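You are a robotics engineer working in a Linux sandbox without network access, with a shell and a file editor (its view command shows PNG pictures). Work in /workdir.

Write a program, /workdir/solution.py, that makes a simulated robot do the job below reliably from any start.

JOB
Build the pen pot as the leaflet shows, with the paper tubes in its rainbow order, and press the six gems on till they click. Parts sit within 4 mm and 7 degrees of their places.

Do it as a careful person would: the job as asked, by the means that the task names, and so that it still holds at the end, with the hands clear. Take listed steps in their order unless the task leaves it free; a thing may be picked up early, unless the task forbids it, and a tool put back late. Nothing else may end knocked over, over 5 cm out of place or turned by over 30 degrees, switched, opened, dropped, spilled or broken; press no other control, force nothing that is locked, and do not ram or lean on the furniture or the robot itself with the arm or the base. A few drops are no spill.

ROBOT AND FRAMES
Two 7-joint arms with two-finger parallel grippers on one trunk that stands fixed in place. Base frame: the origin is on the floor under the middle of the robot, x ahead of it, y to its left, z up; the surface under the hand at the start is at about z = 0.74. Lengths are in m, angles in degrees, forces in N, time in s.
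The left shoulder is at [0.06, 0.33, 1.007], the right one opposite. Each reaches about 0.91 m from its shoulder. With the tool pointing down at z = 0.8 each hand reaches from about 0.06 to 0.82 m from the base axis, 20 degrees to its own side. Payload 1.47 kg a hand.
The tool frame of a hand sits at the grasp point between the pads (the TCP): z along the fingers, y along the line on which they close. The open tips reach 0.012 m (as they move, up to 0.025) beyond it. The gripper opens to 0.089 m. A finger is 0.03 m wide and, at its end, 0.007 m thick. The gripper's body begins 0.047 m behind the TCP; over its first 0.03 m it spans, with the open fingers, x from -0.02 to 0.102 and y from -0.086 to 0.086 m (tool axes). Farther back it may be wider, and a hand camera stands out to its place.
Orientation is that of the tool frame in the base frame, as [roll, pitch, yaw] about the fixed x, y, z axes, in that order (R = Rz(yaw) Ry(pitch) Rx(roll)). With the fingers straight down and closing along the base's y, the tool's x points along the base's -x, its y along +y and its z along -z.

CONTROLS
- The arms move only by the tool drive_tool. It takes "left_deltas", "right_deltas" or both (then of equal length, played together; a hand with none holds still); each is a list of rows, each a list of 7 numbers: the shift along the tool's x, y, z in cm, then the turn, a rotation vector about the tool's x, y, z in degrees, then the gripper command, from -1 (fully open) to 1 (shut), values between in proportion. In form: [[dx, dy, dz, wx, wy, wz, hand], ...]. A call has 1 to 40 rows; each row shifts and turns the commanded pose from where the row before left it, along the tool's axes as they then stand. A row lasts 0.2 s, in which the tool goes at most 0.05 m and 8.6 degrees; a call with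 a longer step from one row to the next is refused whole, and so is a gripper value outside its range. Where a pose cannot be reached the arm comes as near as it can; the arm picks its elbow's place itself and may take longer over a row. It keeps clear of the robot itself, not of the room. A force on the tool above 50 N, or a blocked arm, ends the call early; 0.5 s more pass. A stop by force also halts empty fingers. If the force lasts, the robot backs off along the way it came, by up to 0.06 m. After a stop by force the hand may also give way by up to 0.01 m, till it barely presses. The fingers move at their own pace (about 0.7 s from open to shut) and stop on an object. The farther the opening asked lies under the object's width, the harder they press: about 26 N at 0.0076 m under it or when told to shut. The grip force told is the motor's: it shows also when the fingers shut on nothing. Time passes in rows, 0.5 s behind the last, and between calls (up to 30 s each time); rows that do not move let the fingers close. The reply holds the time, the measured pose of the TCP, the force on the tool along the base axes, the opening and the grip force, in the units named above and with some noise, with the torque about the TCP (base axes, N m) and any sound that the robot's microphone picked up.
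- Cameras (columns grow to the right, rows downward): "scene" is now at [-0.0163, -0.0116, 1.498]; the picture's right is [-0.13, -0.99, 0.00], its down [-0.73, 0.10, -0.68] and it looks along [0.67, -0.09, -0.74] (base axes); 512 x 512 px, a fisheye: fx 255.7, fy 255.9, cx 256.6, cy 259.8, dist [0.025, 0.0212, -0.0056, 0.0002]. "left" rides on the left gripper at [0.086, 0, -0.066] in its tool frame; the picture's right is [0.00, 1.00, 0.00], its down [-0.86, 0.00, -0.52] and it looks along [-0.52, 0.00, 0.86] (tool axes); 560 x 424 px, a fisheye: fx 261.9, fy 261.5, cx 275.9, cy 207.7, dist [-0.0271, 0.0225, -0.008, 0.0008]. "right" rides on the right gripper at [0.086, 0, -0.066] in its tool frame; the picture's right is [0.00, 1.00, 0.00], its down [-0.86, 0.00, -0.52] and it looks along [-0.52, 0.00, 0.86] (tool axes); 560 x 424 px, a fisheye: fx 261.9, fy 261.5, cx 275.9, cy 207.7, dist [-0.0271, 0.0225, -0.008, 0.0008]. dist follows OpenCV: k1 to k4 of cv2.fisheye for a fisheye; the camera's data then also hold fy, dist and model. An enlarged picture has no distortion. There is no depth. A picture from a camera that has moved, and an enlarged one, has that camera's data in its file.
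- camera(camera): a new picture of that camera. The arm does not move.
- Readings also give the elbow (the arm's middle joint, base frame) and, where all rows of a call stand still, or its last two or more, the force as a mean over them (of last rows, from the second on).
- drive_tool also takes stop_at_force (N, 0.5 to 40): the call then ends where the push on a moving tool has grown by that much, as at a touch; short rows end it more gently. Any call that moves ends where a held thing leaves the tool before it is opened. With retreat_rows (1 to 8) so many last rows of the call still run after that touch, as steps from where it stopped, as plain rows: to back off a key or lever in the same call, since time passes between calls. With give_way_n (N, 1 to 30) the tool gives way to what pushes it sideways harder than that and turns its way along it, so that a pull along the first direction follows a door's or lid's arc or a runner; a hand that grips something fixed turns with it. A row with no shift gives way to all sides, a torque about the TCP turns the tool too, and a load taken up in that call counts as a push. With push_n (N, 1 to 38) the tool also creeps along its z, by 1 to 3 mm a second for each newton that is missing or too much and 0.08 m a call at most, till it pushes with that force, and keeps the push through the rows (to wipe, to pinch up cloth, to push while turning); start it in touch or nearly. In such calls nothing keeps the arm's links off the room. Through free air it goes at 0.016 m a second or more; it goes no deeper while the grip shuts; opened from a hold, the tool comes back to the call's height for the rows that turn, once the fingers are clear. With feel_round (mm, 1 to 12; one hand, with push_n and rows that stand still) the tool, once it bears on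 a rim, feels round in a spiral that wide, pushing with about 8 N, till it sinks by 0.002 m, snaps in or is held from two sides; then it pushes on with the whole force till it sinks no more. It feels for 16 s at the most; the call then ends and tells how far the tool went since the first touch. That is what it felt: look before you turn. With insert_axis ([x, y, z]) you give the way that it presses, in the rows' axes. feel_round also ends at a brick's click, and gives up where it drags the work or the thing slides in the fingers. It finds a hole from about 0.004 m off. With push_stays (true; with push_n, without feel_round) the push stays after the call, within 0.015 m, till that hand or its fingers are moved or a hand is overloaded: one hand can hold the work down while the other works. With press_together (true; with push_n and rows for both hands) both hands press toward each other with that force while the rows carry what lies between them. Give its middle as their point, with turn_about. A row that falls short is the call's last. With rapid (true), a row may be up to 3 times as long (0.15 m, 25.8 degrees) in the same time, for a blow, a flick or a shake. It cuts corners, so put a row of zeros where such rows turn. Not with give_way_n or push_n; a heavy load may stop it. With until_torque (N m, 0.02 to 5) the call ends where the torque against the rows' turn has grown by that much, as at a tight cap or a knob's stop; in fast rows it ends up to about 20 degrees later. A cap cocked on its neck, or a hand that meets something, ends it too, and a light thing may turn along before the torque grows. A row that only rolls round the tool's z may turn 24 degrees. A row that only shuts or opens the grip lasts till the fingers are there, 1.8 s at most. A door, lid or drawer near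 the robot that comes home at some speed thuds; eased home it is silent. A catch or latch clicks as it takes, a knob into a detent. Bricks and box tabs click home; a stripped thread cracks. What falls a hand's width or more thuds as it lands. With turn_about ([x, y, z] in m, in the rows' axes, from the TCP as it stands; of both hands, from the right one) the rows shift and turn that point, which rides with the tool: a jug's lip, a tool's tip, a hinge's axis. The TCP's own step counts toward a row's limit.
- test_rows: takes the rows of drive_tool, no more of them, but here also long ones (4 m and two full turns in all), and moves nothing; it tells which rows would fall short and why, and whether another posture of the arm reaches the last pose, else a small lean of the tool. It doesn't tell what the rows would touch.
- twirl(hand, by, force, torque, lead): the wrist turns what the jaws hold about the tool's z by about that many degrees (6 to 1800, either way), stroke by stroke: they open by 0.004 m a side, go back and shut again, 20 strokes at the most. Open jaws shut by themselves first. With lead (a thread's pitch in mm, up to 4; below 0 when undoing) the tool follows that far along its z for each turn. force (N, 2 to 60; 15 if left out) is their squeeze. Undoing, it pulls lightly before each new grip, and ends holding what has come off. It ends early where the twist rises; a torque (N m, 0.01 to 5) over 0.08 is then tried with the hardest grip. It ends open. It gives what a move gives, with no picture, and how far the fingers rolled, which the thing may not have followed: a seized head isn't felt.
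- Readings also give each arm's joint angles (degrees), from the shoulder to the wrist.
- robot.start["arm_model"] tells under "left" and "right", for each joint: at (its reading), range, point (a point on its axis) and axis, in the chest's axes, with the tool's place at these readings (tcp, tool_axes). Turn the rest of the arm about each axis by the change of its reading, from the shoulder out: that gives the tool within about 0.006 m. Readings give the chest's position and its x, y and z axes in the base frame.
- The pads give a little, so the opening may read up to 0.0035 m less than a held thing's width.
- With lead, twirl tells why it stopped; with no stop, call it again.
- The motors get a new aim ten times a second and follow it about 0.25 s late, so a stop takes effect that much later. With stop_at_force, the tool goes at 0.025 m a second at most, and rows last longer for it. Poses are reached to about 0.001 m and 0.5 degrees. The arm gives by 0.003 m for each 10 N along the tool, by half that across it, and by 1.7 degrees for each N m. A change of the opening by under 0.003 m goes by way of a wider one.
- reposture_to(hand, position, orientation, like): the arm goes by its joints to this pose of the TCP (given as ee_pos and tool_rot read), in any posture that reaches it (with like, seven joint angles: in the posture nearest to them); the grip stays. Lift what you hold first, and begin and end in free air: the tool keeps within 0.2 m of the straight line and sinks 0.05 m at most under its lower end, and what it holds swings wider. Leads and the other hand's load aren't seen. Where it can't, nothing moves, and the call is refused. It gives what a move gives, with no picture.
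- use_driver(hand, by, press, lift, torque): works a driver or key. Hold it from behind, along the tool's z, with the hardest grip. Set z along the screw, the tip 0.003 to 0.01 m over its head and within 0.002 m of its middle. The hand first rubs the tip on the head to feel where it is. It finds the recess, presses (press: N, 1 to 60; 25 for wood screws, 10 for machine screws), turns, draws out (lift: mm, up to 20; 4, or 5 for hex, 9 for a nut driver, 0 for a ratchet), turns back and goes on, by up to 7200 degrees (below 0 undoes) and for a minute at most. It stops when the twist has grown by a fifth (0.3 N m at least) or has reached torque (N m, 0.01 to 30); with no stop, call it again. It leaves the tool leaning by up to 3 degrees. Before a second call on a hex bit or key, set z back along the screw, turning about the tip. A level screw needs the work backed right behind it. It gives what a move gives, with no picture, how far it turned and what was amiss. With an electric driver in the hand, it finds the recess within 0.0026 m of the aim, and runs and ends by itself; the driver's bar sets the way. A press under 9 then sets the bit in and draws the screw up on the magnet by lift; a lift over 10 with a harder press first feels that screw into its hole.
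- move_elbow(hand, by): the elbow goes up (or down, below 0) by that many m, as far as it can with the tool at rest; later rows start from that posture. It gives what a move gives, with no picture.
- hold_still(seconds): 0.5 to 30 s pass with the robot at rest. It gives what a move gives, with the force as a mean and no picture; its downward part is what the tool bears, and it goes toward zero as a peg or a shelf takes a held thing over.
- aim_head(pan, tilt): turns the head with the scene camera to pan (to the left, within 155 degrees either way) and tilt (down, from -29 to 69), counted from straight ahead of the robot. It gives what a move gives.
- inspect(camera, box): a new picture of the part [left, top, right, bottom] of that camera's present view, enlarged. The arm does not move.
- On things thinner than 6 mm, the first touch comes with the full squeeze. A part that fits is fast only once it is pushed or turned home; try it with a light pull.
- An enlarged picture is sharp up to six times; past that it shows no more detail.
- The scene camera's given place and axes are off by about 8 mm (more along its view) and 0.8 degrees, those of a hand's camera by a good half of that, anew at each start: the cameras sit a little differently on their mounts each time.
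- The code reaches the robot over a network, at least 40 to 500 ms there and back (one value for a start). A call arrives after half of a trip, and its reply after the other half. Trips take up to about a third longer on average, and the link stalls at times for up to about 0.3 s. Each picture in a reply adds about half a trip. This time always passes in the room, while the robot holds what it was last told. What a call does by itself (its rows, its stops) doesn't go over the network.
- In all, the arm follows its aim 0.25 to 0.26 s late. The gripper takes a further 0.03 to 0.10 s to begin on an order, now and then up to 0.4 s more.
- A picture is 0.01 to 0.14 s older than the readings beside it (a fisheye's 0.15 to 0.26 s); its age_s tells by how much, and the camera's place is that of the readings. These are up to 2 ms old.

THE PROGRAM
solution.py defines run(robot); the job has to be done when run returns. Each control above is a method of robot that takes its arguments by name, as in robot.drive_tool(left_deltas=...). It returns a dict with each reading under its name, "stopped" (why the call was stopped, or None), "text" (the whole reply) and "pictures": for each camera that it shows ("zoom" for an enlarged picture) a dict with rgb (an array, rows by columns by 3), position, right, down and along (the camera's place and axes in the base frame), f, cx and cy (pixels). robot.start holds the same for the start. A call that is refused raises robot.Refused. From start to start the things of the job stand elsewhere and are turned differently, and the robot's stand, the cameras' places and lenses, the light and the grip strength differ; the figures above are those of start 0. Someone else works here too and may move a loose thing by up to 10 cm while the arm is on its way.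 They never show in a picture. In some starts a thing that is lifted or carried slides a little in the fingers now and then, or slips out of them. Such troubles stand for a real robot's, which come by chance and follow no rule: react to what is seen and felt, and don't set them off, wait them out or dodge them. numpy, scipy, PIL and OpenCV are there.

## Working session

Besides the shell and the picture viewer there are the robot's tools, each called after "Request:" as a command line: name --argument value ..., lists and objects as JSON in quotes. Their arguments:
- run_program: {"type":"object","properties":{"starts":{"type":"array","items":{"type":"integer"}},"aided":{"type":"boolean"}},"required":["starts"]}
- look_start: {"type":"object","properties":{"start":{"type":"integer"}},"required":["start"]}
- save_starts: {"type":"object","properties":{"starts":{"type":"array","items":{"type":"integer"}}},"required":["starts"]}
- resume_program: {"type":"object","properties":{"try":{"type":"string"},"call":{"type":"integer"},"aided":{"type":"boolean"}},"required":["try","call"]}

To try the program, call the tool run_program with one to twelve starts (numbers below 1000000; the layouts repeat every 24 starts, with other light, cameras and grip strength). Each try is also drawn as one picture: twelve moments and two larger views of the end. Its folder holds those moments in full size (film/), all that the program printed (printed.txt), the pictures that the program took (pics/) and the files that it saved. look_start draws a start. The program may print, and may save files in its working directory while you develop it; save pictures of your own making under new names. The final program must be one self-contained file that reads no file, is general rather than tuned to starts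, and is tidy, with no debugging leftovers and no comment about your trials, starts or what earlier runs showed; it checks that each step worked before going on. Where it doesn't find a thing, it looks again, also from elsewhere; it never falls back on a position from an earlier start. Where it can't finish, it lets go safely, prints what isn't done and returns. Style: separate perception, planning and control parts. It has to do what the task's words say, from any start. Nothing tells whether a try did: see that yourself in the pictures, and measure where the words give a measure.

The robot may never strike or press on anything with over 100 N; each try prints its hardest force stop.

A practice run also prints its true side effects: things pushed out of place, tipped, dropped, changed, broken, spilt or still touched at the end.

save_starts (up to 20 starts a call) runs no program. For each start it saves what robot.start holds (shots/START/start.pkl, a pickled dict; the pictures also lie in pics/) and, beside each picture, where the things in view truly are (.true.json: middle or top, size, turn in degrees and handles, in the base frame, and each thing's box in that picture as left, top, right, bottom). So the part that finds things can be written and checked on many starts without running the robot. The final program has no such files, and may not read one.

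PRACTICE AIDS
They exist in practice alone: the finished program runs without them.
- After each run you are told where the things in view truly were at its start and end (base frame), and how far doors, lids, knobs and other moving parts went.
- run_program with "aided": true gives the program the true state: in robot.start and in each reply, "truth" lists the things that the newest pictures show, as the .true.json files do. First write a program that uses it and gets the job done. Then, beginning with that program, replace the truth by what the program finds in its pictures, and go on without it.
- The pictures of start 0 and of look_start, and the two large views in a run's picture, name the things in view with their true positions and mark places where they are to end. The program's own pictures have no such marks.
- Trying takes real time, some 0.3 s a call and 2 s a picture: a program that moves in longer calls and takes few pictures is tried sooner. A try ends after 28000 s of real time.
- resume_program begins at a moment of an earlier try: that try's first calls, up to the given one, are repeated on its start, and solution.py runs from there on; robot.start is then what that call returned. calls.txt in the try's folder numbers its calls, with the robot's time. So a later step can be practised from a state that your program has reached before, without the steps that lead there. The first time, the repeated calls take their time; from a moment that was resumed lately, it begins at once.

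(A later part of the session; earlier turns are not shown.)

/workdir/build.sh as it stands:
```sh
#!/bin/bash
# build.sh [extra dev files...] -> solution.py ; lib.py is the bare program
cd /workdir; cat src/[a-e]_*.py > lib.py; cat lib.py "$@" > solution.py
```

```bash
cd /workdir && cat t6.py t7.py; echo ----; cat t8.py t9.py t10.py; echo ----; cat t11.py t13.py; cat test_cal.py test_close.py; cat geo.py
```

```text
def run(robot):
    b=Bot(robot)
    for h,s in(('left',1),('right',-1)):
        r=repost(b,h,[0.26,s*0.45,1.1],ori(s*-15,20))
    b.take(robot.aim_head(pan=0,tilt=52))
    p=b.cam('scene'); b.log.append(('raw',p,{}))
    for y0,y1 in((0.6,0.1),(0.25,-0.25),(-0.1,-0.6)):
        uv=project(p,np.array([[x,y,0.74] for x in(0.28,0.92) for y in (y0,y1)]))
        z=b.box('scene',[*uv.min(0),*uv.max(0)]); b.log.append(('tile',z,{}))
    for h in ('left','right'):
        b.log.append((h,b.cam(h),dict((k,v) for k,v in b.last.items() if k not in('pictures','text'))))
    pickle.dump(b.log,open('log.pkl','wb'))
def run(robot):
    b=Bot(robot); h='right'
    for k,s in(('left',1),('right',-1)):
        r=repost(b,k,[0.26,s*0.45,1.1],ori(s*-15,20))
    b.take(robot.aim_head(pan=0,tilt=52))
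    G=np.array([0.385,0.025,0.746])
    shot(b,h,G,40,'park')
    z=b.zoom('scene',G,42); b.log.append(('scene',z,{}))
    for psi,t,d in((45,30,.16),(45,0,.07),(135,0,.07),(-45,0,.07)):
        R=ori(psi,t); p=G+[0,0,d]
        b.move(h,p,R); still(b); shot(b,h,G,47,'gem')
    b.move(h,G+[0,0,.2],ori(45,0))
    G=np.array([0.692,0.08,0.754]); b.move(h,[.26,-.45,1.1],ori(0,20)); h='left'
    b.move(h,G+[-.06,0,.2],ori(-20,30)); still(b); shot(b,h,G,47,'gem')
    b.move(h,G+[-.04,0,.16],ori(-70,15)); still(b); shot(b,h,G,47,'gem')
    pickle.dump(b.log,open('log.pkl','wb'))
----
def run(robot):
    b=Bot(robot)
    for h,s in(('left',1),('right',-1)):
        r=repost(b,h,[0.26,s*0.45,1.1],ori(s*-15,20))
    B=np.array([0.645,-0.0547])
    L=[('right',(0.71,-0.195)),('right',(0.64,-0.195)),('right',(0.64,-0.26)),('right',(0.71,-0.26)),('right',(0.71,-0.325)),('right',(0.64,-0.325)),('left',(0.64,0.15)),('left',(0.71,0.15)),('left',(0.71,0.085)),('left',(0.64,0.085)),('left',(0.71,0.215)),('left',(0.64,0.215))]
    for k,(h,xy) in enumerate(L):
        t=0 if h=='right' else 15
        if k==6: b.move('right',[0.3,-0.45,1.1],ori(15,20),-1)
        R=ori(0 if h=='right' else -25,t); xy=np.array(xy)
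        off=R@np.array([-0.006 if t else 0,0,0.0252])
        top=lambda xy,z: np.r_[xy,z-0.011]-off
        b.move(h,top(xy,0.90),R,hand(0.04)); b.move(h,top(xy,0.86),R)
        b.move(h,top(xy,0.843),R,step=0.01)
        b.move(h,g=1); brief(b,h,'shut')
        b.move(h,top(xy,0.965),R)
        a=np.radians(-90+30*k); u=np.array([np.cos(a),np.sin(a)]); peg=B+0.0296*u
        b.move(h,top(peg+.013*u,0.965),R)
        b.move(h,top(peg+.013*u,0.883),R,step=0.02)
        r=b.move(h,top(peg,0.883),R,step=0.004); brief(b,h,'over'); print('   err',((b.pose(h)[0]-top(peg,.883))*1000).round(1))
        r=b.move(h,top(peg,0.871),R,step=0.003,stop_at_force=4); brief(b,h,'in'); heard(r)
        r=b.move(h,g=hand(0.022)); heard(r)
        b.move(h,top(peg,0.91),R)
    h='left'
    for t in (25,):
        b.move(h,[0.62,-0.04,0.92],ori(-30,t+5),-1); still(b,1); shot(b,h,[*B,0.84],100,'ring')
    b.move(h,[0.62,0.2,0.95],ori(0,0))
    pickle.dump(b.log,open('log.pkl','wb'))
def run(robot):
    robot.start.setdefault('pictures',{})
    b=Bot(robot); h='left'
    B=np.array([0.645,-0.0547]); L=np.array([0.658,0.299])
    R=ori(0,22)
    top=lambda xy,z: np.r_[xy,z-0.010]-R@np.array([-0.004,0,0.0238])
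    b.move(h,top(L,0.89),R,hand(0.065)); b.move(h,top(L,0.842),R,step=0.015)
    b.move(h,g=1); brief(b,h,'shut')
    b.move(h,top(L,0.965),R); still(b); shot(b,h,[*L,0.93],130,'held')
    R=ori(-30,22)
    b.move(h,top(B,0.965),R); still(b); b.move(h,top(B,0.955),R); still(b); brief(b,h,'over'); print(top(B,.955)); shot(b,h,[*B,0.88],100,'over')
    for z in (0.945,0.93,0.90,0.88,0.872):
        r=b.move(h,top(B,z),R,step=0.005,stop_at_force=8); brief(b,h,'in'); heard(r)
        if r['stopped']: break
    shot(b,h,[*B,0.86],100,'in')
    if not r['stopped']:
        r=b.move(h,g=hand(0.06)); heard(r); still(b); shot(b,h,[*B,0.86],100,'let go')
        b.move(h,top(B,0.92),R)
        b.move(h,[*(B-[0.04,0]),0.92],ori(0,25),-1); still(b); shot(b,h,[*B,0.85],100,'after')
        b.move(h,[*B,0.92],ori(0,10),-1); still(b); shot(b,h,[*B,0.85],100,'after')
    pickle.dump(b.log,open('log.pkl','wb'))
T=20
def run(robot):
    robot.start.setdefault('pictures',{})
    b=Bot(robot); h='left'
    B=np.array([0.645,-0.0547]); C=np.array([0.510,0.224])
    psi=57 if T==0 else -30
    depth=0.006 if T==0 else 0.009
    top=lambda xy,z,R: np.r_[xy,z-depth]-R@np.array([-0.0 if T==0 else -0.001,0.0264,0.0245])
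    R=ori(psi+10,T)
    b.move(h,top(C,0.92,R),R,hand(0.046)); b.move(h,top(C,0.79,R),R); still(b);shot(b,h,[*C,0.767],110,'pre')
    r=b.move(h,top(C,0.767,R),R,step=0.005,stop_at_force=6); brief(b,h,'at');shot(b,h,[*C,0.767],130,'at')
    b.move(h,g=1); brief(b,h,'shut'); shot(b,h,[*C,0.767],130,'shut')
    b.move(h,top(C,0.895,R),R); still(b); brief(b,h,'held'); shot(b,h,[*C,0.895],130,'held')
    R=ori(psi,T)
    b.move(h,top(B,0.895,R),R); still(b); b.move(h,top(B,0.882,R),R); still(b); brief(b,h,'over'); print(top(B,.882,R)); shot(b,h,[*B,0.88],130,'over')
    for z in (0.875,0.871,0.867,0.863,0.858):
        r=b.move(h,top(B,z,R),R,step=0.002,stop_at_force=8); brief(b,h,'in'); heard(r); print(b.pose(h)[0][2]-top(B,0,R)[2])
        if r['stopped']: break
    shot(b,h,[*B,0.86],130,'in')
    r=b.move(h,g=hand(0.046)); heard(r); still(b); shot(b,h,[*B,0.86],130,'let go')
    b.move(h,top(B,0.90,R),R)
    b.move(h,[*(B-[0.04,0]),0.92],ori(0,25),-1); still(b); shot(b,h,[*B,0.85],100,'after')
    b.move(h,[*B,0.92],ori(0,10),-1); still(b); shot(b,h,[*B,0.85],100,'after')
    pickle.dump(b.log,open('log.pkl','wb'))
----
def run(robot):
    robot.start.setdefault('pictures',{})
    b=Bot(robot); b.move('left',[0.4,0.42,1.05],ori(0,10),-1); h='right'
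    B=np.array([0.6435,-0.0548])
    for G,k,psi,T,e in (((0.594,-0.385),0,20,0,(0,0)),((0.758,-0.276),1,20,8,(0.001,0.0)),((0.538,-0.027),5,75,0,(0.0,0.002))):
        G=np.array(G); a=np.radians(-89.1+60*k); S=B+0.0315*np.array([np.cos(a),np.sin(a)])+e
        R=ori(psi,T)
        bot=lambda xy,z: np.r_[xy,z+0.002+0.016*math.sin(math.radians(T))]-R@np.array([0,0,0.0252])
        b.move(h,bot(G,0.89),R,hand(0.028)); b.move(h,bot(G,0.77),R); still(b); shot(b,h,[*G,0.754],50,'pre')
        r=b.move(h,bot(G,0.748),R,step=0.008,stop_at_force=6)
        b.move(h,g=1); brief(b,h,'shut'); dz=b.pose(h)[0][2]-bot(G,0.748)[2]; print('dz',dz)
        b.move(h,bot(G,0.89),R); b.move(h,bot(S,0.89),R); b.move(h,bot(S,0.872),R); still(b); print('err',(b.pose(h)[0]-bot(S,0.872))*1000); shot(b,h,[*S,0.872],50,'over')
        for z,F in ((0.868,4),(0.865,4),(0.860,4),(0.858,6),(0.856,8),(0.855,10)):
            r=b.move(h,bot(S,z),R,step=0.001,stop_at_force=F); r2=still(b); print(z,'F',r['right_wrist_force'],r2['right_wrist_force'],'pos',((b.pose(h)[0]-bot(S,0.863))*1000).round(1),r2['right_opening']); heard(r); heard(r2)
        shot(b,h,[*S,0.868],50,'in')
        r=b.move(h,d=[0,0,0.001]); r=b.move(h,g=hand(0.024)); heard(r)
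        b.move(h,bot(S,0.89),R); still(b); shot(b,h,[*S,0.868],50,'after')
    pickle.dump(b.log,open('log.pkl','wb'))
def run(robot):
    np.set_printoptions(precision=1,suppress=True,linewidth=150)
    b=Bot(robot); h='right'
    for k,s in(('left',1),('right',-1)):
        r=repost(b,k,[0.26,s*0.45,1.1],ori(s*-15,20))
    R=ori(20,8); P=np.array([.64,-.08,.93])
    b.move(h,P,R); 
    def e(tag,T): 
        p,Q=b.pose(h); print(tag,(p-T)*1000,Rot.from_matrix(Q@R.T).as_rotvec(degrees=True)*10)
    def sh(d,n=1,pad=0):
        Q=b.pose(h)[1]; b.take(robot.drive_tool(right_deltas=[[*map(float,Q.T@np.array(d)/10/n),0,0,0,-1]]*n+[[0,0,0,0,0,0,-1]]*pad))
    e('arrive',P)
    for i in range(3): still(b); e('still',P)
    for i in range(2): sh([0,0,0]); e('zero',P)
    for ax in range(3):
        for s in (1,1,1,1,1,-1,-1,-1,-1,-1):
            d=np.zeros(3); d[ax]=.3*s; sh(d,1,2); e(f'ax{ax} {s}',P)
    rng=np.random.default_rng(0)
    for gain in (1,0.6):
      for i in range(6):
        T=P+[*rng.uniform(-.03,.03,2),0]
        b.move(h,T+[0,0,.02],R); still(b); out=[(b.pose(h)[0]-T)*1000]
        for dz in (-10,-4,-3,-3):
            err=(b.pose(h)[0]-T)*1000; sh([-gain*err[0],-gain*err[1],dz],2,2); out.append((b.pose(h)[0]-T)*1000)
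        print(gain,*[o[:2] for o in out],out[-1][2].round(1))
from tl import *
data=pickle.load(open('runs/004_start1/calib.pkl','rb'))
C0=np.array([[0,1,0],[-.8563,0,-.5165],[-.5165,0,.8563]]).T
M=Pose([.0863,0,-.0664],C0); shots=[]; B=np.array([.655,-.045,.748]); t=time.time()
for h,p,r,pic,z in data:
    T=Pose(p,Rotation.from_euler('xyz',r,degrees=True).as_matrix()); v=View(z['rgb'].astype(np.float32),T@M,z['f'],(z['cx'],z['cy']),T)
    px,c=find_beads(v,B); g=white_balance(v,c); print(h,len(px),c*1000,g*100,np.degrees(np.angle(peg_phase(v,c)))/12); shots.append((h,v,px))
m,b,e=calibrate(shots,{'left':M,'right':M},B); print(b.p*1000,heading(b.R[:,0]),e*1000,time.time()-t)
for h in m: print(h,(m[h].p-M.p)@C0*1000,np.radians(turn_between(M.R,m[h].R))*1000)
from tl import *
L={n:pickle.load(open(f'runs/{n}/log.pkl','rb')) for n in('006_start1','007_start1','009_start35','013_start1','014_start1')}
ims=[]
def go(n,i,kind,col,xy,g=None):
    g=(1.02,.98,.82) if 'start1' in n else (1,1,.93)
    v=asview(L[n][i][1],g); t=time.time()
    cols=RAINBOW if kind is TUBE else [col]
    ps=[sight(v,Part(kind,c,Pose([*xy,.748])),.748,.03) for c in cols]
    for p in ps:
        if p or kind is not TUBE: print(n[:3],i,xy,tell(p),round(time.time()-t,1))
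    ims.append(show(v,ps,f'{n[:3]} {i}'))
for i,c in((0,(.71,-.195)),(5,(.64,-.195)),(10,(.64,-.26))): go('006_start1',i,TUBE,0,c)
for i in(2,3,4): go('007_start1',i,LINER,'brown',(.658,.299))
for i in(5,6,7,8): go('007_start1',i,COLLAR,'black',(.51,.224))
go('013_start1',0,COLLAR,'black',(.51,.224))
for i in(9,10): go('007_start1',i,GEM,'pink',(.538,-.027))
for i,c in((0,(.594,-.385)),(4,(.758,-.276)),(8,(.538,-.027))): go('014_start1',i,GEM,'pink',c)
for i in(2,3,4,5): go('009_start35',i,GEM,'pink',(.375,.028))
sheet(ims,5)
import lib
views=[(asview(L[n][i][1],(1.02,.98,.82)),c) for n,i,c in(('007_start1',9,(.538,-.027)),('007_start1',10,(.538,-.027)),('014_start1',0,(.594,-.385)),('014_start1',4,(.758,-.276)),('014_start1',8,(.538,-.027)))]
for v,c in views:
    g=sight(v,Part(GEM,'pink',Pose([*c,.748])),.748,.03); im=edge_image(v,g); pts,n=outline(v,g); px=v.project(g.pose(pts)); w,st=nearest_edges(im,px,n,3)
    free=fit_outline(v,im,g,[.01,.01,.01,0,0,0]); o=[]
    for r,h in GEM.profile:
        m=np.abs(pts[:,2]-h)<1e-6; e=v.on_level(px[m]+w[m,None]*n[m],.748+h)-g.pose.p; near=(pts[m]@(v.camera.p-g.pose.p))>0
        o.append((np.median(np.hypot(e[near,0],e[near,1]))*1000,np.median(np.hypot(e[~near,0],e[~near,1]))*1000,np.median(st[m])))
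    print(free.pose.p*1000,np.round(o,2).tolist())
from devlib import *
from scipy.optimize import least_squares
from scipy.ndimage import map_coordinates
np.set_printoptions(precision=2,suppress=True,linewidth=150)
log=pickle.load(open('runs/007_start1/log.pkl','rb'))
def edges(z,P,c,w):
    uv=project(z,P); t=np.gradient(uv,axis=0); n=np.c_[t[:,1],-t[:,0]]; n/=np.linalg.norm(n,axis=1)[:,None]
    s=np.arange(-w,w+.01,.5); q=uv[:,None]+s[None,:,None]*n[:,None]
    im=np.log(cv2.GaussianBlur(z['rgb'].astype(np.float32),(0,0),1)+8)
    v=np.stack([map_coordinates(im[...,k],[q[...,1],q[...,0]],order=1) for k in range(3)],-1)
    g=np.linalg.norm(np.gradient(v,axis=1),axis=-1); i=g.argmax(1)
    return uv+s[i][:,None]*n,n,g.max(1)
def fitc(ids,x,name):
    x=np.array(x,float)
    for w in (10,5,3):
        E=[edges(log[i][1],circle(x[:3],x[3],120),x,w) for i in ids]
        f=lambda x:np.concatenate([((project(log[i][1],circle(x[:3],x[3],120))-e)*n).sum(1) for i,(e,n,g) in zip(ids,E)])
        s=least_squares(f,x,loss='cauchy',f_scale=.7,x_scale=1e-3);x=s.x
    print(name,x*1000,np.median(abs(s.fun)));return x
fitc([2,3,4],[.658,.299,.842,.0215],'liner out')
fitc([2,3,4],[.658,.299,.842,.018],'liner in')
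fitc([5,6,7,8],[.51,.224,.768,.043],'collar out')
fitc([5,6,7,8],[.51,.224,.768,.018],'collar in')
log=pickle.load(open('runs/006_start1/log.pkl','rb'))
for i,c in((0,(.71,-.195)),(5,(.64,-.195)),(10,(.64,-.26))):
    fitc([i],[*c,.843,.007],'tube out')
fitc([0,1],[.71,-.195,.843,.007],'tube out');fitc([0,1],[.71,-.195,.843,.004],'tube in')
fitc([10,11],[.64,-.26,.843,.007],'tube out');fitc([10,11],[.64,-.26,.843,.004],'tube in')
log=pickle.load(open('runs/007_start1/log.pkl','rb'))
out=[]
for i in (6,8,3,9):
    z=log[i][1]; im=cv2.resize(z['rgb'][:,:,::-1],None,fx=1.5,fy=1.5,interpolation=cv2.INTER_CUBIC);im=(255*(im/255)**0.6).astype(np.uint8)
    if i in(6,8):
        c=np.array([.51,.224])
        for r,h in((.043,.768),(.043,.748),(.018,.768),(.018,.760)): draw(im,z,circle([*c,h],r,100),(0,255,0),1.5)
        for k in range(6):
            a=np.radians(-80+60*k);q=c+.031*np.array([np.cos(a),np.sin(a)]);draw(im,z,circle([*q,.768],.0025),(0,255,0),1.5);draw(im,z,circle([*q,.772],.0015),(0,0,255),1.5)
    elif i==3:
        for r,h in((.0215,.842),(.0215,.752),(.018,.842)): draw(im,z,circle([.658,.299,h],r,100),(0,255,0),1.5)
    else:
        for r,h in((.007,.748),(.007,.756),(.0035,.760)): draw(im,z,circle([.538,-.027,h],r,100),(0,255,0),1.5)
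    out.append(im)
cv2.imwrite('v/b.png',np.vstack([np.hstack(out[:2]),np.hstack(out[2:])]))
```

```bash
cd /workdir && ./build.sh && time python test_survey.py; ls shots; cat shots/11/pics/000_scene.true.json | head -c 2500; ls runs/008_start6 runs/008_start6/pics
```

```text
0 [ 0.685 -0.086  0.748] [0.867 0.852 0.836] (array([ 0.156, -0.013, -0.008]), np.float64(1.9), np.float64(0.222))
     red:0.90,0.86 orange:0.93,0.89 yellow:0.81,0.64 green:0.68,0.67 blue:0.88,0.74 purple:0.78,0.58 brown:0.95,0.55,0.40 black:0.72,0.59 pink:0.92,0.65,0.62,0.58,0.53,0.48,0.05,0.05 1.5
2 [ 0.65  -0.052  0.748] [0.938 0.938 0.853] (array([ 0.187,  0.068, -0.008]), np.float64(5.4), np.float64(0.228))
     red:0.94,0.90 orange:0.99,0.95 yellow:0.82,0.82 green:0.68,0.67 blue:0.88,0.82 purple:0.84,0.60 brown:0.99,0.54,0.41 black:0.88,0.59 pink:0.82,0.64,0.61,0.58,0.58,0.56 1.3
3 [0.702 0.046 0.748] [0.94  0.915 0.839] (array([ 0.17 , -0.01 , -0.008]), np.float64(3.7), np.float64(0.217))
     red:0.97,0.74 orange:0.95,0.94 yellow:0.86,0.86 green:0.82,0.71 blue:0.92,0.84 purple:0.89,0.73 brown:0.96,0.49 black:0.83,0.58 pink:1.00,0.64,0.58,0.57,0.56,0.48 1.3
6 [0.587 0.027 0.748] [0.955 0.96  0.886] (array([ 0.181,  0.008, -0.008]), np.float64(-1.7), np.float64(0.223))
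     red:0.95,0.79 orange:0.94,0.93 yellow:0.88,0.74 green:0.69,0.59 blue:0.93,0.76 purple:0.83,0.54 brown:0.98,0.51,0.50 black:0.60,0.60 pink:0.82,0.78,0.70,0.63,0.61,0.52 1.2
7 [ 0.546 -0.045  0.748] [1.087 1.003 0.87 ] (array([ 0.192, -0.015, -0.008]), np.float64(3.5), np.float64(0.226))
     red:0.98,0.96 orange:0.93,0.92 yellow:0.93,0.82 green:0.79,0.78 blue:1.00,0.90 purple:0.94,0.80 brown:0.95,0.50,0.44 black:0.99,0.58 pink:1.00,1.00,0.77,0.74,0.67,0.63 1.2
10 [ 0.536 -0.105  0.748] [1.087 1.013 0.854] (array([ 0.183,  0.049, -0.008]), np.float64(9.1), np.float64(0.23))
     red:1.00,0.99 orange:0.93,0.89 yellow:0.89,0.72 green:0.91,0.87 blue:1.00,0.99 purple:0.99,0.97 brown:0.94,0.50,0.37 black:0.97,0.57 pink:1.00,0.92,0.91,0.88,0.82,0.76 1.2
29 [0.684 0.041 0.748] [0.91  0.899 0.799] (array([ 0.188, -0.008, -0.008]), np.float64(12.4), np.float64(0.225))
     red:0.89,0.70 orange:0.96,0.96 yellow:0.84,0.78 green:0.64,0.38 blue:0.85,0.74 purple:0.79,0.56 brown:0.98,0.49 black:0.92,0.59 pink:0.76,0.68,0.63,0.61,0.59,0.58 1.3
35 [ 0.586 -0.003  0.748] [1.061 1.032 0.939] (array([ 0.186,  0.02 , -0.008]), np.float64(8.1), np.float64(0.22))
     red:1.00,0.96 orange:0.95,0.92 yellow:0.99,0.98 green:0.97,0.83 blue:0.99,0.96 purple:0.99,0.96 brown:0.97,0.54,0.51 black:0.95,0.59 pink:0.69,0.68,0.67,0.66,0.65 1.1
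0
1
10
11
2
3
4
5
6
7
8
9
{"time_s": 0.0, "things": [{"name": "paper tube", "centre": [0.59, 0.2, 0.795], "size": [0.014, 0.014, 0.095], "yaw": -90.0, "tilt": 0, "foot_top_z": [0.748, 0.843], "box": [214, 212, 222, 231]}, {"name": "paper tube", "centre": [0.59, -0.145, 0.795], "size": [0.014, 0.014, 0.095], "yaw": -90.0, "tilt": 0, "foot_top_z": [0.748, 0.843], "box": [307, 215, 316, 236]}, {"name": "paper tube", "centre": [0.66, 0.135, 0.795], "size": [0.014, 0.014, 0.095], "yaw": -90.0, "tilt": 0, "foot_top_z": [0.748, 0.843], "box": [234, 198, 241, 219]}, {"name": "paper tube", "centre": [0.66, -0.21, 0.795], "size": [0.014, 0.014, 0.095], "yaw": -90.0, "tilt": 0, "foot_top_z": [0.748, 0.843], "box": [322, 204, 332, 223]}, {"name": "paper tube", "centre": [0.66, 0.265, 0.795], "size": [0.014, 0.014, 0.095], "yaw": -90.0, "tilt": 0, "foot_top_z": [0.748, 0.843], "box": [200, 197, 209, 217]}, {"name": "paper tube", "centre": [0.59, -0.275, 0.795], "size": [0.014, 0.014, 0.095], "yaw": -90.0, "tilt": 0, "foot_top_z": [0.748, 0.843], "box": [341, 219, 352, 238]}, {"name": "paper tube", "centre": [0.66, -0.145, 0.795], "size": [0.014, 0.014, 0.095], "yaw": -90.0, "tilt": 0, "foot_top_z": [0.748, 0.843], "box": [307, 202, 316, 223]}, {"name": "paper tube", "centre": [0.66, 0.2, 0.795], "size": [0.014, 0.014, 0.095], "yaw": -90.0, "tilt": 0, "foot_top_z": [0.748, 0.843], "box": [217, 197, 225, 218]}, {"name": "paper tube", "centre": [0.59, -0.21, 0.795], "size": [0.014, 0.014, 0.095], "yaw": -90.0, "tilt": 0, "foot_top_z": [0.748, 0.843], "box": [324, 217, 335, 238]}, {"name": "paper tube", "centre": [0.59, 0.135, 0.795], "size": [0.014, 0.014, 0.095], "yaw": -90.0, "tilt": 0, "foot_top_z": [0.748, 0.843], "box": [232, 211, 238, 232]}, {"name": "paper tube", "centre": [0.66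, -0.275, 0.795], "size": [0.014, 0.014, 0.095], "yaw": -90.0, "tilt": 0, "foot_top_z": [0.748, 0.843], "box": [338, 205, 347, 225]}, {"name": "paper tube", "centre": [0.59, 0.265, 0.795], "size": [0.014, 0.014, 0.095], "yaw": -90.0, "tilt": 0, "foot_top_z": [0.748, 0.843], "box": [196, 211, 205, 230]}, {"name": "card liner", "centre": [0.692, -0.04, 0.795], "size": [0.043, 0.043, 0.094], "yaw": -175.0, "tilt": 0, "foot_top_z": [0.748, 0.842], "box": [277, 192, 290, 216]}, {"name": "stud collar", "centre": [0.439, 0.127, 0.76], "size": [0.088, 0.088, 0.024], "yaw": 174.0, "tilt": 0, "foot_top_z": [0.748, 0.771], "box": [220, 251, 247, 275]}, {"name": "press-on gem", "centre": [0.692, 0.08, 0.754], "size": [0.014, 0.0runs/008_start6:
calls.txt
film
film.png
log.pkl
pics
printed.txt
solution.py

runs/008_start6/pics:
000_left.json
000_left.png
000_right.json
000_right.png
000_scene.json
000_scene.png
005_scene.json
005_scene.png
006_zoom.json
006_zoom.png
007_zoom.json
007_zoom.png
008_zoom.json
008_zoom.png
009_left.json
009_left.png
010_right.json
010_right.png
real	0m10.825s
user	0m10.515s
sys	0m0.990s
```

View /workdir/v/b.png

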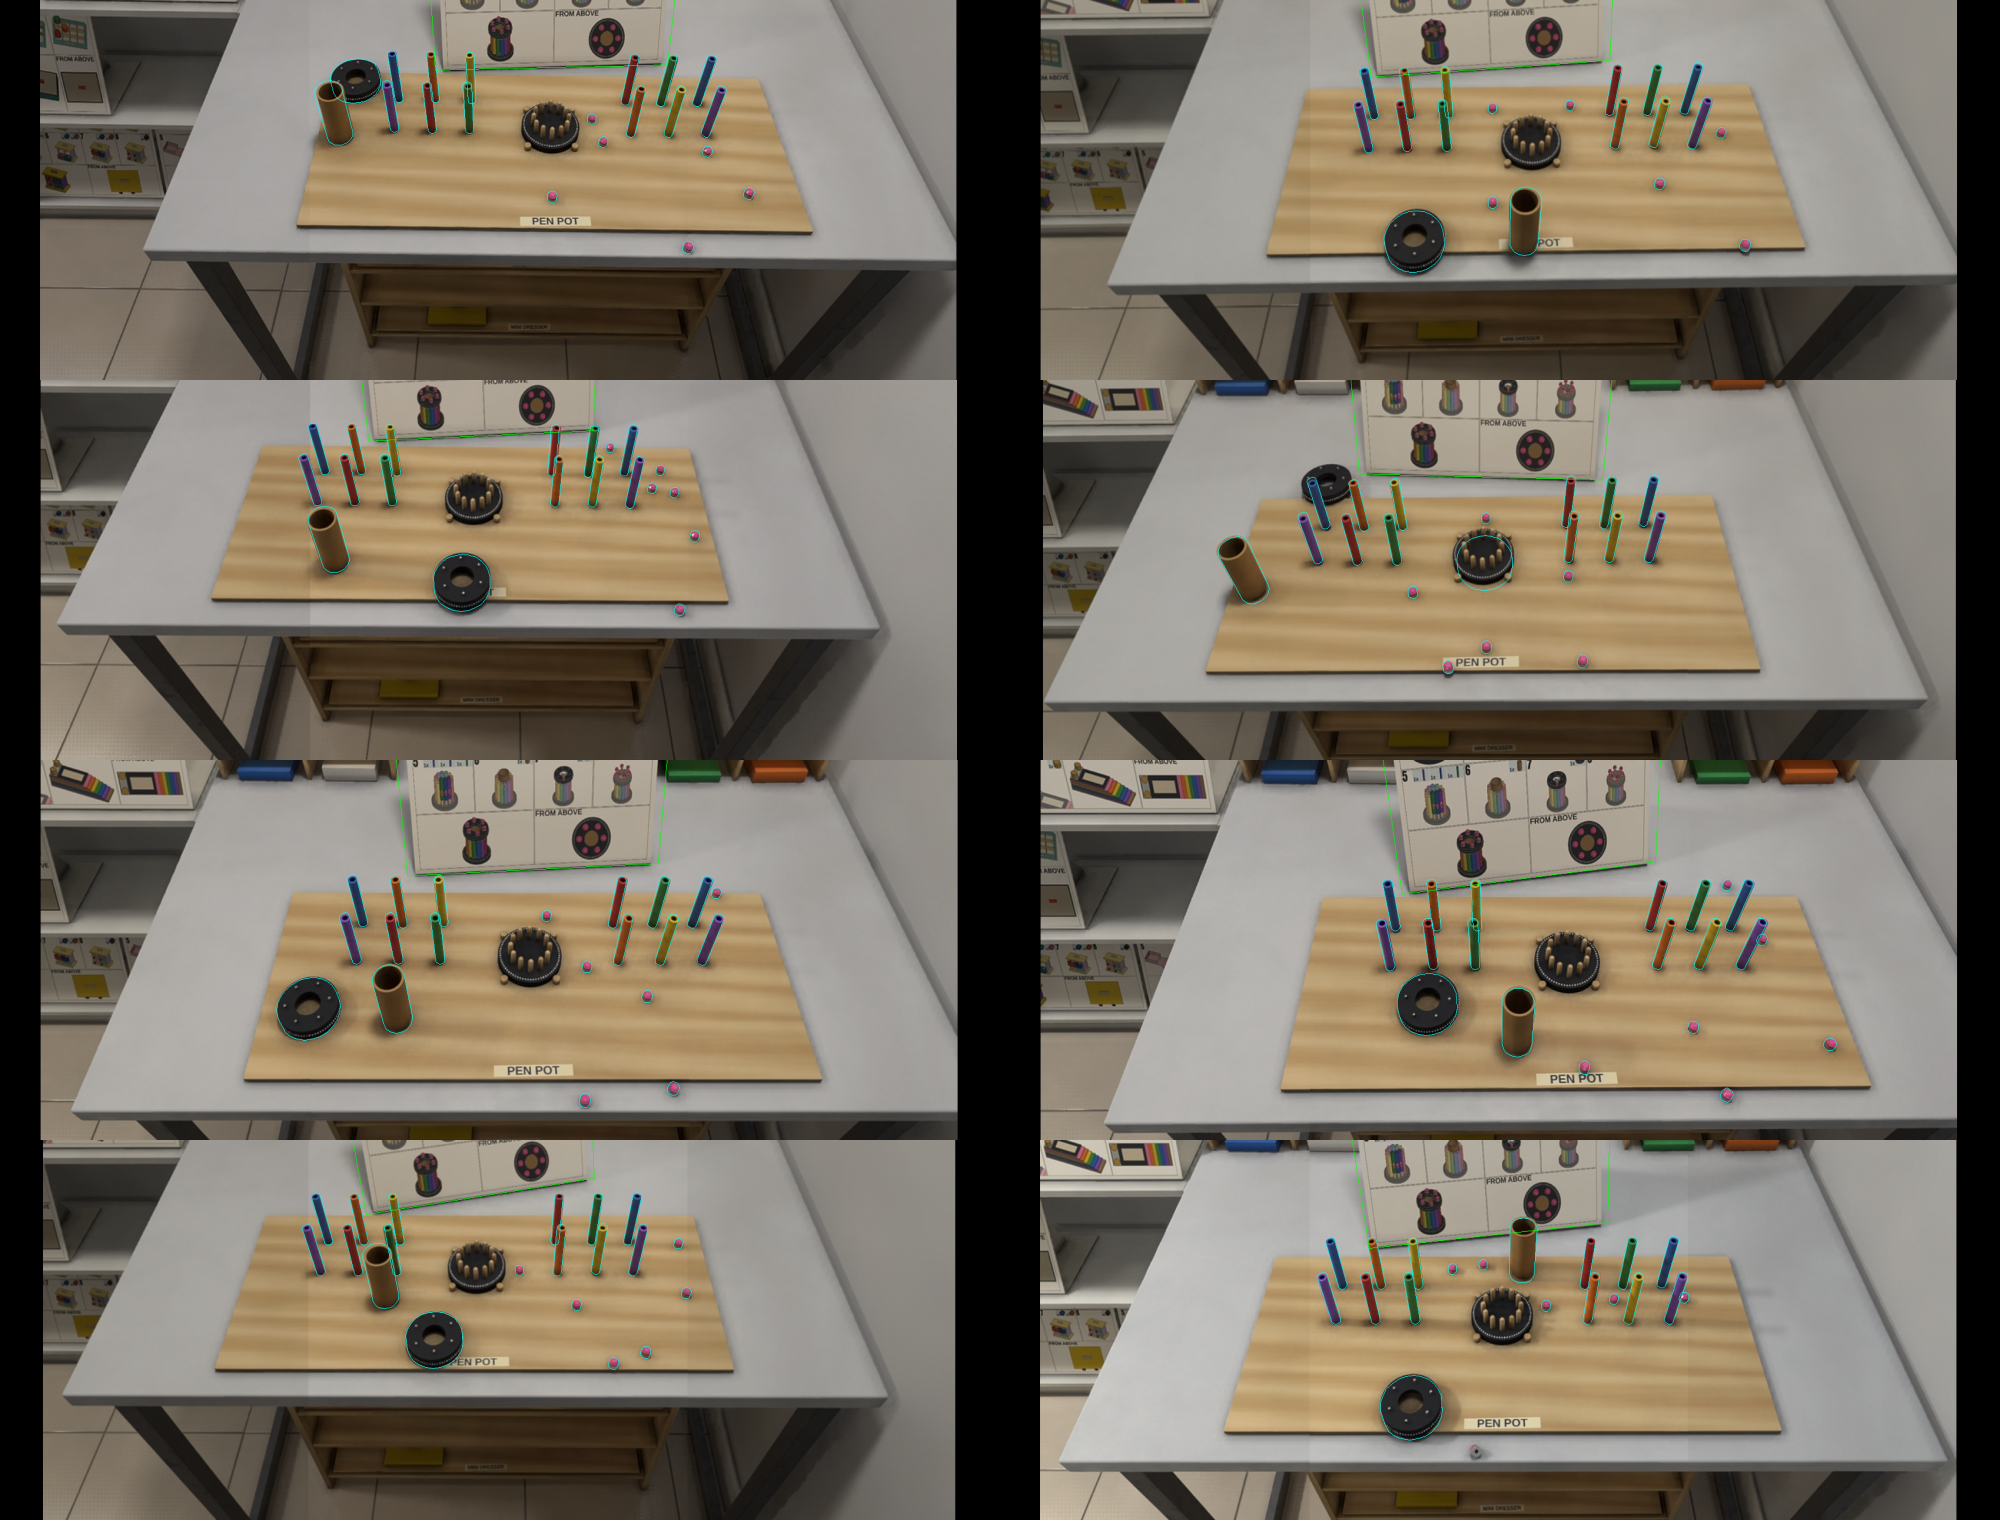

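```bash
cd /workdir && python - <<'E'
import json,glob
for s in range(12):
    t=json.load(open(f'shots/{s}/pics/000_scene.true.json'))['things']
    names={}
    for x in t: names.setdefault(x['name'],[]).append(x)
    b=[x for x in t if 'base' in x['name']][0]['centre']
    print(s,'base',b, {k:len(v) for k,v in names.items()} if s==0 else '')
    for n in names:
        if n in('card liner','stud collar','press-on gem'):
            print('   ',n[:9],' '.join(f"({x['centre'][0]-b[0]:.3f},{x['centre'][1]-b[1]:.3f},{x['centre'][2]:.3f}{' T%d'%x['tilt'] if x['tilt'] else ''})" for x in names[n]))
    if s==0:
        for n in names:
            if n not in('card liner','stud collar','press-on gem','paper tube'): print(n,names[n])
E
cat runs/017_start1/calls.txt | tail -5; sed -n 1,30p runs/014_start1/printed.txt
```

```text
52 49.3 s inspect
53 50.7 s drive_tool
54 50.8 s inspect
55 52.3 s drive_tool
56 52.4 s inspect
shut right 297.6 [0.5943, -0.385, 0.7758] [-180.0, 0.3, 19.9] q [8.0, 29.4, -14.6, 112.1, 11.0, 40.1, -33.2] F [-0.3, -0.3, -0.3] o 0.0141 24.8 
dz 0.0006000000000000449
err [ 0.1052195  -1.80388608 -1.7       ]
0.868 F [0.3, 0.8, -0.4] [-0.7, 0.3, 0.2] pos [-0.5  0.5  6.1] 0.0141
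0.865 F [-0.3, -0.6, 0.2] [0.3, -0.6, 1.0] pos [-0.1  0.6  2. ] 0.0141
STOP stopped in row 6 (right hand): the force on the tool changed by as much as was asked; the commanded pose now lies on the row's line, as far along as the tool got
0.86 F [-0.2, -0.6, 1.4] [0.7, -0.3, 0.4] pos [-0.5  0.4  0.7] 0.0141
   >> ['heard: snap', "stopped in row 6 (right hand): the force on the tool changed by as much as was asked; the commanded pose now lies on the row's line, as far along as the tool got"]
STOP stopped in row 6 (right hand): the force on the tool changed by as much as was asked; the commanded pose now lies on the row's line, as far along as the tool got
0.858 F [0.0, 0.9, 1.8] [0.1, 0.0, 0.7] pos [0.3 1.1 0.6] 0.0141
   >> ["stopped in row 6 (right hand): the force on the tool changed by as much as was asked; the commanded pose now lies on the row's line, as far along as the tool got"]
STOP stopped in row 8 (right hand): the force on the tool changed by as much as was asked; the commanded pose now lies on the row's line, as far along as the tool got
0.856 F [-0.2, -0.5, 1.2] [-0.6, 0.4, 1.0] pos [-0.7  0.1  1. ] 0.0141
   >> ["stopped in row 8 (right hand): the force on the tool changed by as much as was asked; the commanded pose now lies on the row's line, as far along as the tool got"]
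STOP stopped in row 10 (right hand): the force on the tool changed by as much as was asked; the commanded pose now lies on the row's line, as far along as the tool got
0.855 F [0.0, -0.1, 0.8] [-0.4, 0.0, 2.2] pos [-0.5  1.1  0.6] 0.0141
   >> ["stopped in row 10 (right hand): the force on the tool changed by as much as was asked; the commanded pose now lies on the row's line, as far along as the tool got"]
shut right 334.5 [0.7551, -0.2766, 0.7771] [-179.9, -8.0, 20.1] q [8.6, 52.6, -7.0, 72.5, 10.5, 47.8, -22.0] F [-1.0, 0.5, 0.5] o 0.0138 24.6 
dz -8.152494764857021e-05
err [-0.22817064 -0.58091542  0.31847505]
0.868 F [0.0, 0.0, -0.4] [0.0, 0.1, -0.3] pos [ 0.2 -0.7  4.6] 0.0138
0.865 F [0.0, 0.6, 3.5] [0.3, -0.2, 2.5] pos [0.2 0.3 4. ] 0.0138
STOP stopped in row 6 (right hand): the force on the tool changed by as much as was asked; the commanded pose now lies on the row's line, as far along as the tool got
0.86 F [0.2, -0.3, 1.1] [-0.5, 0.2, 0.2] pos [0.1 0.6 4.2] 0.0138
   >> ["stopped in row 6 (right hand): the force on the tool changed by as much as was asked; the commanded pose now lies on the row's line, as far along as the tool got"]
STOP stopped in row 8 (right hand): the force on the tool changed by as much as was asked; the commanded pose now lies on the row's line, as far along as the tool got
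0.858 F [0.5, 0.0, 0.1] [0.4, -0.5, 0.9] pos [0.2 0.4 4.1] 0.0138
   >> ["stopped in row 8 (right hand): the force on the tool changed by as much as was asked; the commanded pose now lies on the row's line, as far along as the tool got"]
STOP stopped in row 12 (right hand): the force on the tool changed by as much as was asked; the commanded pose now lies on the row's line, as far along as the tool got
0.856 F [0.3, -0.4, 1.0] [0.1, 0.5, 0.5] pos [-0.6  0.4 -0.1] 0.0138Traceback (most recent call last):
  File "<stdin>", line 6, in <module>
IndexError: list index out of range
```

```bash
cd /workdir && python - <<'E'
import json,glob
for s in range(12):
    t=json.load(open(f'shots/{s}/pics/000_scene.true.json'))['things']
    names={}
    for x in t: names.setdefault(x['name'],[]).append(x)
    tb=[x['centre'] for x in names['paper tube']]
    import numpy as np
    tb=np.array(tb); b=[tb[:,0].min()+.005,(tb[:,1].max()+tb[:,1].min())/2]
    print(s,'base',np.round(b,3), {k:len(v) for k,v in names.items()} if s==0 else '')
    for n in names:
        if n in('card liner','stud collar','press-on gem'):
            print('   ',n[:9],' '.join(f"({x['centre'][0]-b[0]:.3f},{x['centre'][1]-b[1]:.3f},{x['centre'][2]:.3f}{' T%d'%x['tilt'] if x['tilt'] else ''})" for x in names[n]))
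    if s==0:
        for n in names:
            if n not in('card liner','stud collar','press-on gem','paper tube'): print(n,names[n])
E
ls shots/0/pics; python -c "
import pickle
s=pickle.load(open('/workdir/shots/0/start.pkl','rb'))
print(s.keys()); print({k:(v if k!='rgb' else v.shape) for k,v in s['pictures']['left'].items()}); print(s['text'][:1500]); print(s['arm_model']['left'])"
```

```text
0 base [ 0.695 -0.105] {'paper tube': 12, 'card liner': 1, 'stud collar': 1, 'press-on gem': 2}
    card line (-0.019,0.359,0.795)
    stud coll (0.098,0.350,0.760)
    press-on  (-0.046,-0.264,0.754) (-0.127,-0.314,0.754)
1 base [ 0.645 -0.055] 
    card line (0.013,0.354,0.795)
    stud coll (-0.135,0.279,0.760)
    press-on  (-0.098,0.060,0.754) (-0.107,0.028,0.754)
2 base [ 0.645 -0.055] 
    card line (-0.176,0.019,0.795)
    stud coll (-0.175,0.179,0.760)
    press-on  (0.016,-0.322,0.754) (-0.112,0.064,0.754)
3 base [0.695 0.045] 
    card line (-0.125,0.219,0.795)
    stud coll (-0.164,0.013,0.760)
    press-on  (-0.204,-0.322,0.746) (0.018,-0.352,0.754)
4 base [ 0.695 -0.005] 
    card line (-0.182,-0.089,0.795)
    stud coll (-0.159,0.314,0.760)
    press-on  (-0.017,-0.171,0.754) (0.017,-0.243,0.754)
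5 base [0.695 0.045] 
    card line (-0.060,0.148,0.795)
    stud coll (-0.144,0.062,0.760)
    press-on  (-0.005,-0.074,0.754) (-0.183,-0.216,0.754)
6 base [0.595 0.045] 
    card line (-0.056,0.364,0.795)
    stud coll (0.156,0.285,0.757 T7)
    press-on  (0.077,-0.003,0.754) (-0.066,0.109,0.754)
7 base [ 0.545 -0.055] 
    card line (-0.101,0.197,0.795)
    stud coll (-0.089,0.326,0.760)
    press-on  (-0.217,-0.069,0.746) (-0.018,-0.089,0.754)
8 base [0.545 0.045] 
    card line (-0.106,0.247,0.795)
    stud coll (-0.150,-0.056,0.760)
    press-on  (0.034,-0.222,0.754) (0.099,-0.071,0.754)
9 base [0.695 0.045] 
    card line (-0.153,0.126,0.795)
    stud coll (0.018,0.355,0.760)
    press-on  (-0.147,-0.074,0.754) (-0.093,-0.251,0.754)
10 base [ 0.545 -0.105] 
    card line (-0.125,0.080,0.795)
    stud coll (-0.071,0.208,0.760)
    press-on  (0.157,-0.290,0.746) (-0.108,-0.173,0.754)
11 base [ 0.595 -0.005] 
    card line (0.097,-0.035,0.795)
    stud coll (-0.156,0.132,0.760)
    press-on  (0.097,0.085,0.754) (0.021,-0.073,0.754)
000_left.json
000_left.png
000_left.true.json
000_right.json
000_right.png
000_right.true.json
000_scene.json
000_scene.png
000_scene.true.json
dict_keys(['stopped', 'text', 'clock', 'left_ee_pos', 'left_tool_rot', 'left_wrist_force', 'left_wrist_torque', 'left_opening', 'left_finger_force', 'left_joint angles', 'left_elbow', 'right_ee_pos', 'right_tool_rot', 'right_wrist_force', 'right_wrist_torque', 'right_opening', 'right_finger_force', 'right_joint angles', 'right_elbow', 'chest position', 'chest axes', 'head pan, tilt', 'pictures', 'arm_model'])
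{'position': array([0.3409, 0.1787, 1.1017]), 'right': array([-8.e-04,  1.e+00, -8.e-04]), 'down': array([0.8562, 0.0011, 0.5166]), 'along': array([ 5.166e-01, -4.000e-04, -8.562e-01]), 'f': 261.9, 'cx': 275.9, 'cy': 207.7, 'fy': 261.5, 'dist': array([-0.0271,  0.0225, -0.008 ,  0.0008]), 'model': 'fisheye', 'age_s': 0.182, 'rgb': (424, 560, 3)}
clock: 0.0
left_ee_pos: [0.427, 0.178, 1.0357]
left_tool_rot: [180.0, 0.0, -180.0]
left_wrist_force: [0.1, 0.2, -0.7]
left_wrist_torque: [0.01, 0.03, 0.0]
left_opening: 0.0887
left_finger_force: 0.0
left_joint angles: [39.2, -16.4, -14.7, 121.9, -4.3, 74.0, -153.7]
left_elbow: [0.0406, 0.3637, 1.3011]
right_ee_pos: [0.4547, -0.2209, 0.9982]
right_tool_rot: [180.0, 0.0, 180.0]
right_wrist_force: [0.0, -1.3, -1.0]
right_wrist_torque: [-0.02, -0.04, 0.01]
right_opening: 0.0886
right_finger_force: 0.0
right_joint angles: [90.3, -32.8, -62.2, 123.5, -29.7, 75.3, -139.4]
right_elbow: [0.1044, -0.4704, 1.2683]
chest position: [-0.0, 0.0, 1.0069]
chest axes: [[1.0, 0.0004, 0.0], [-0.0004, 1.0, 0.0], [0.0, 0.0, 1.0]]
head pan, tilt: [-7.7, 47.3]
{'at': [39.24, -16.36, -14.7, 121.9, -4.26, 74.0, -153.69], 'range': [[-175.0, 175.0], [-116.0, 118.0], [-175.0, 175.0], [-3.0, 181.0], [-175.0, 175.0], [-95.0, 178.0], [-175.0, 175.0]], 'point': [[0.06, 0.33, 0.0], [0.06, 0.33, 0.0], [-0.0039, 0.3822, 0.2811], [0.0422, 0.3617, 0.2954], [0.3591, 0.2116, 0.2753], [0.3591, 0.2116, 0.2753], [0.4272, 0.178, 0.1783]], 'axis': [[0.0, 0.0, -1.0], [0.6325, 0.7745, 0.0], [0.2182, -0.1782, -0.9595], [0.4233, 0.9032, -0.0715], [-0.8618, 0.4257, 0.2757], [0.4429, 0.8966, 0.0], [0.0, 0.0, 1.0]], 'slides': [False, False, False, False, False, False, False], 'tcp': [0.4272, 0.178, 0.0285], 'tool_axes': [[-1.0, -0.0004, 0.0], [-0.0004, 1.0, 0.0], [0.0, 0.0, -1.0]]}
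```

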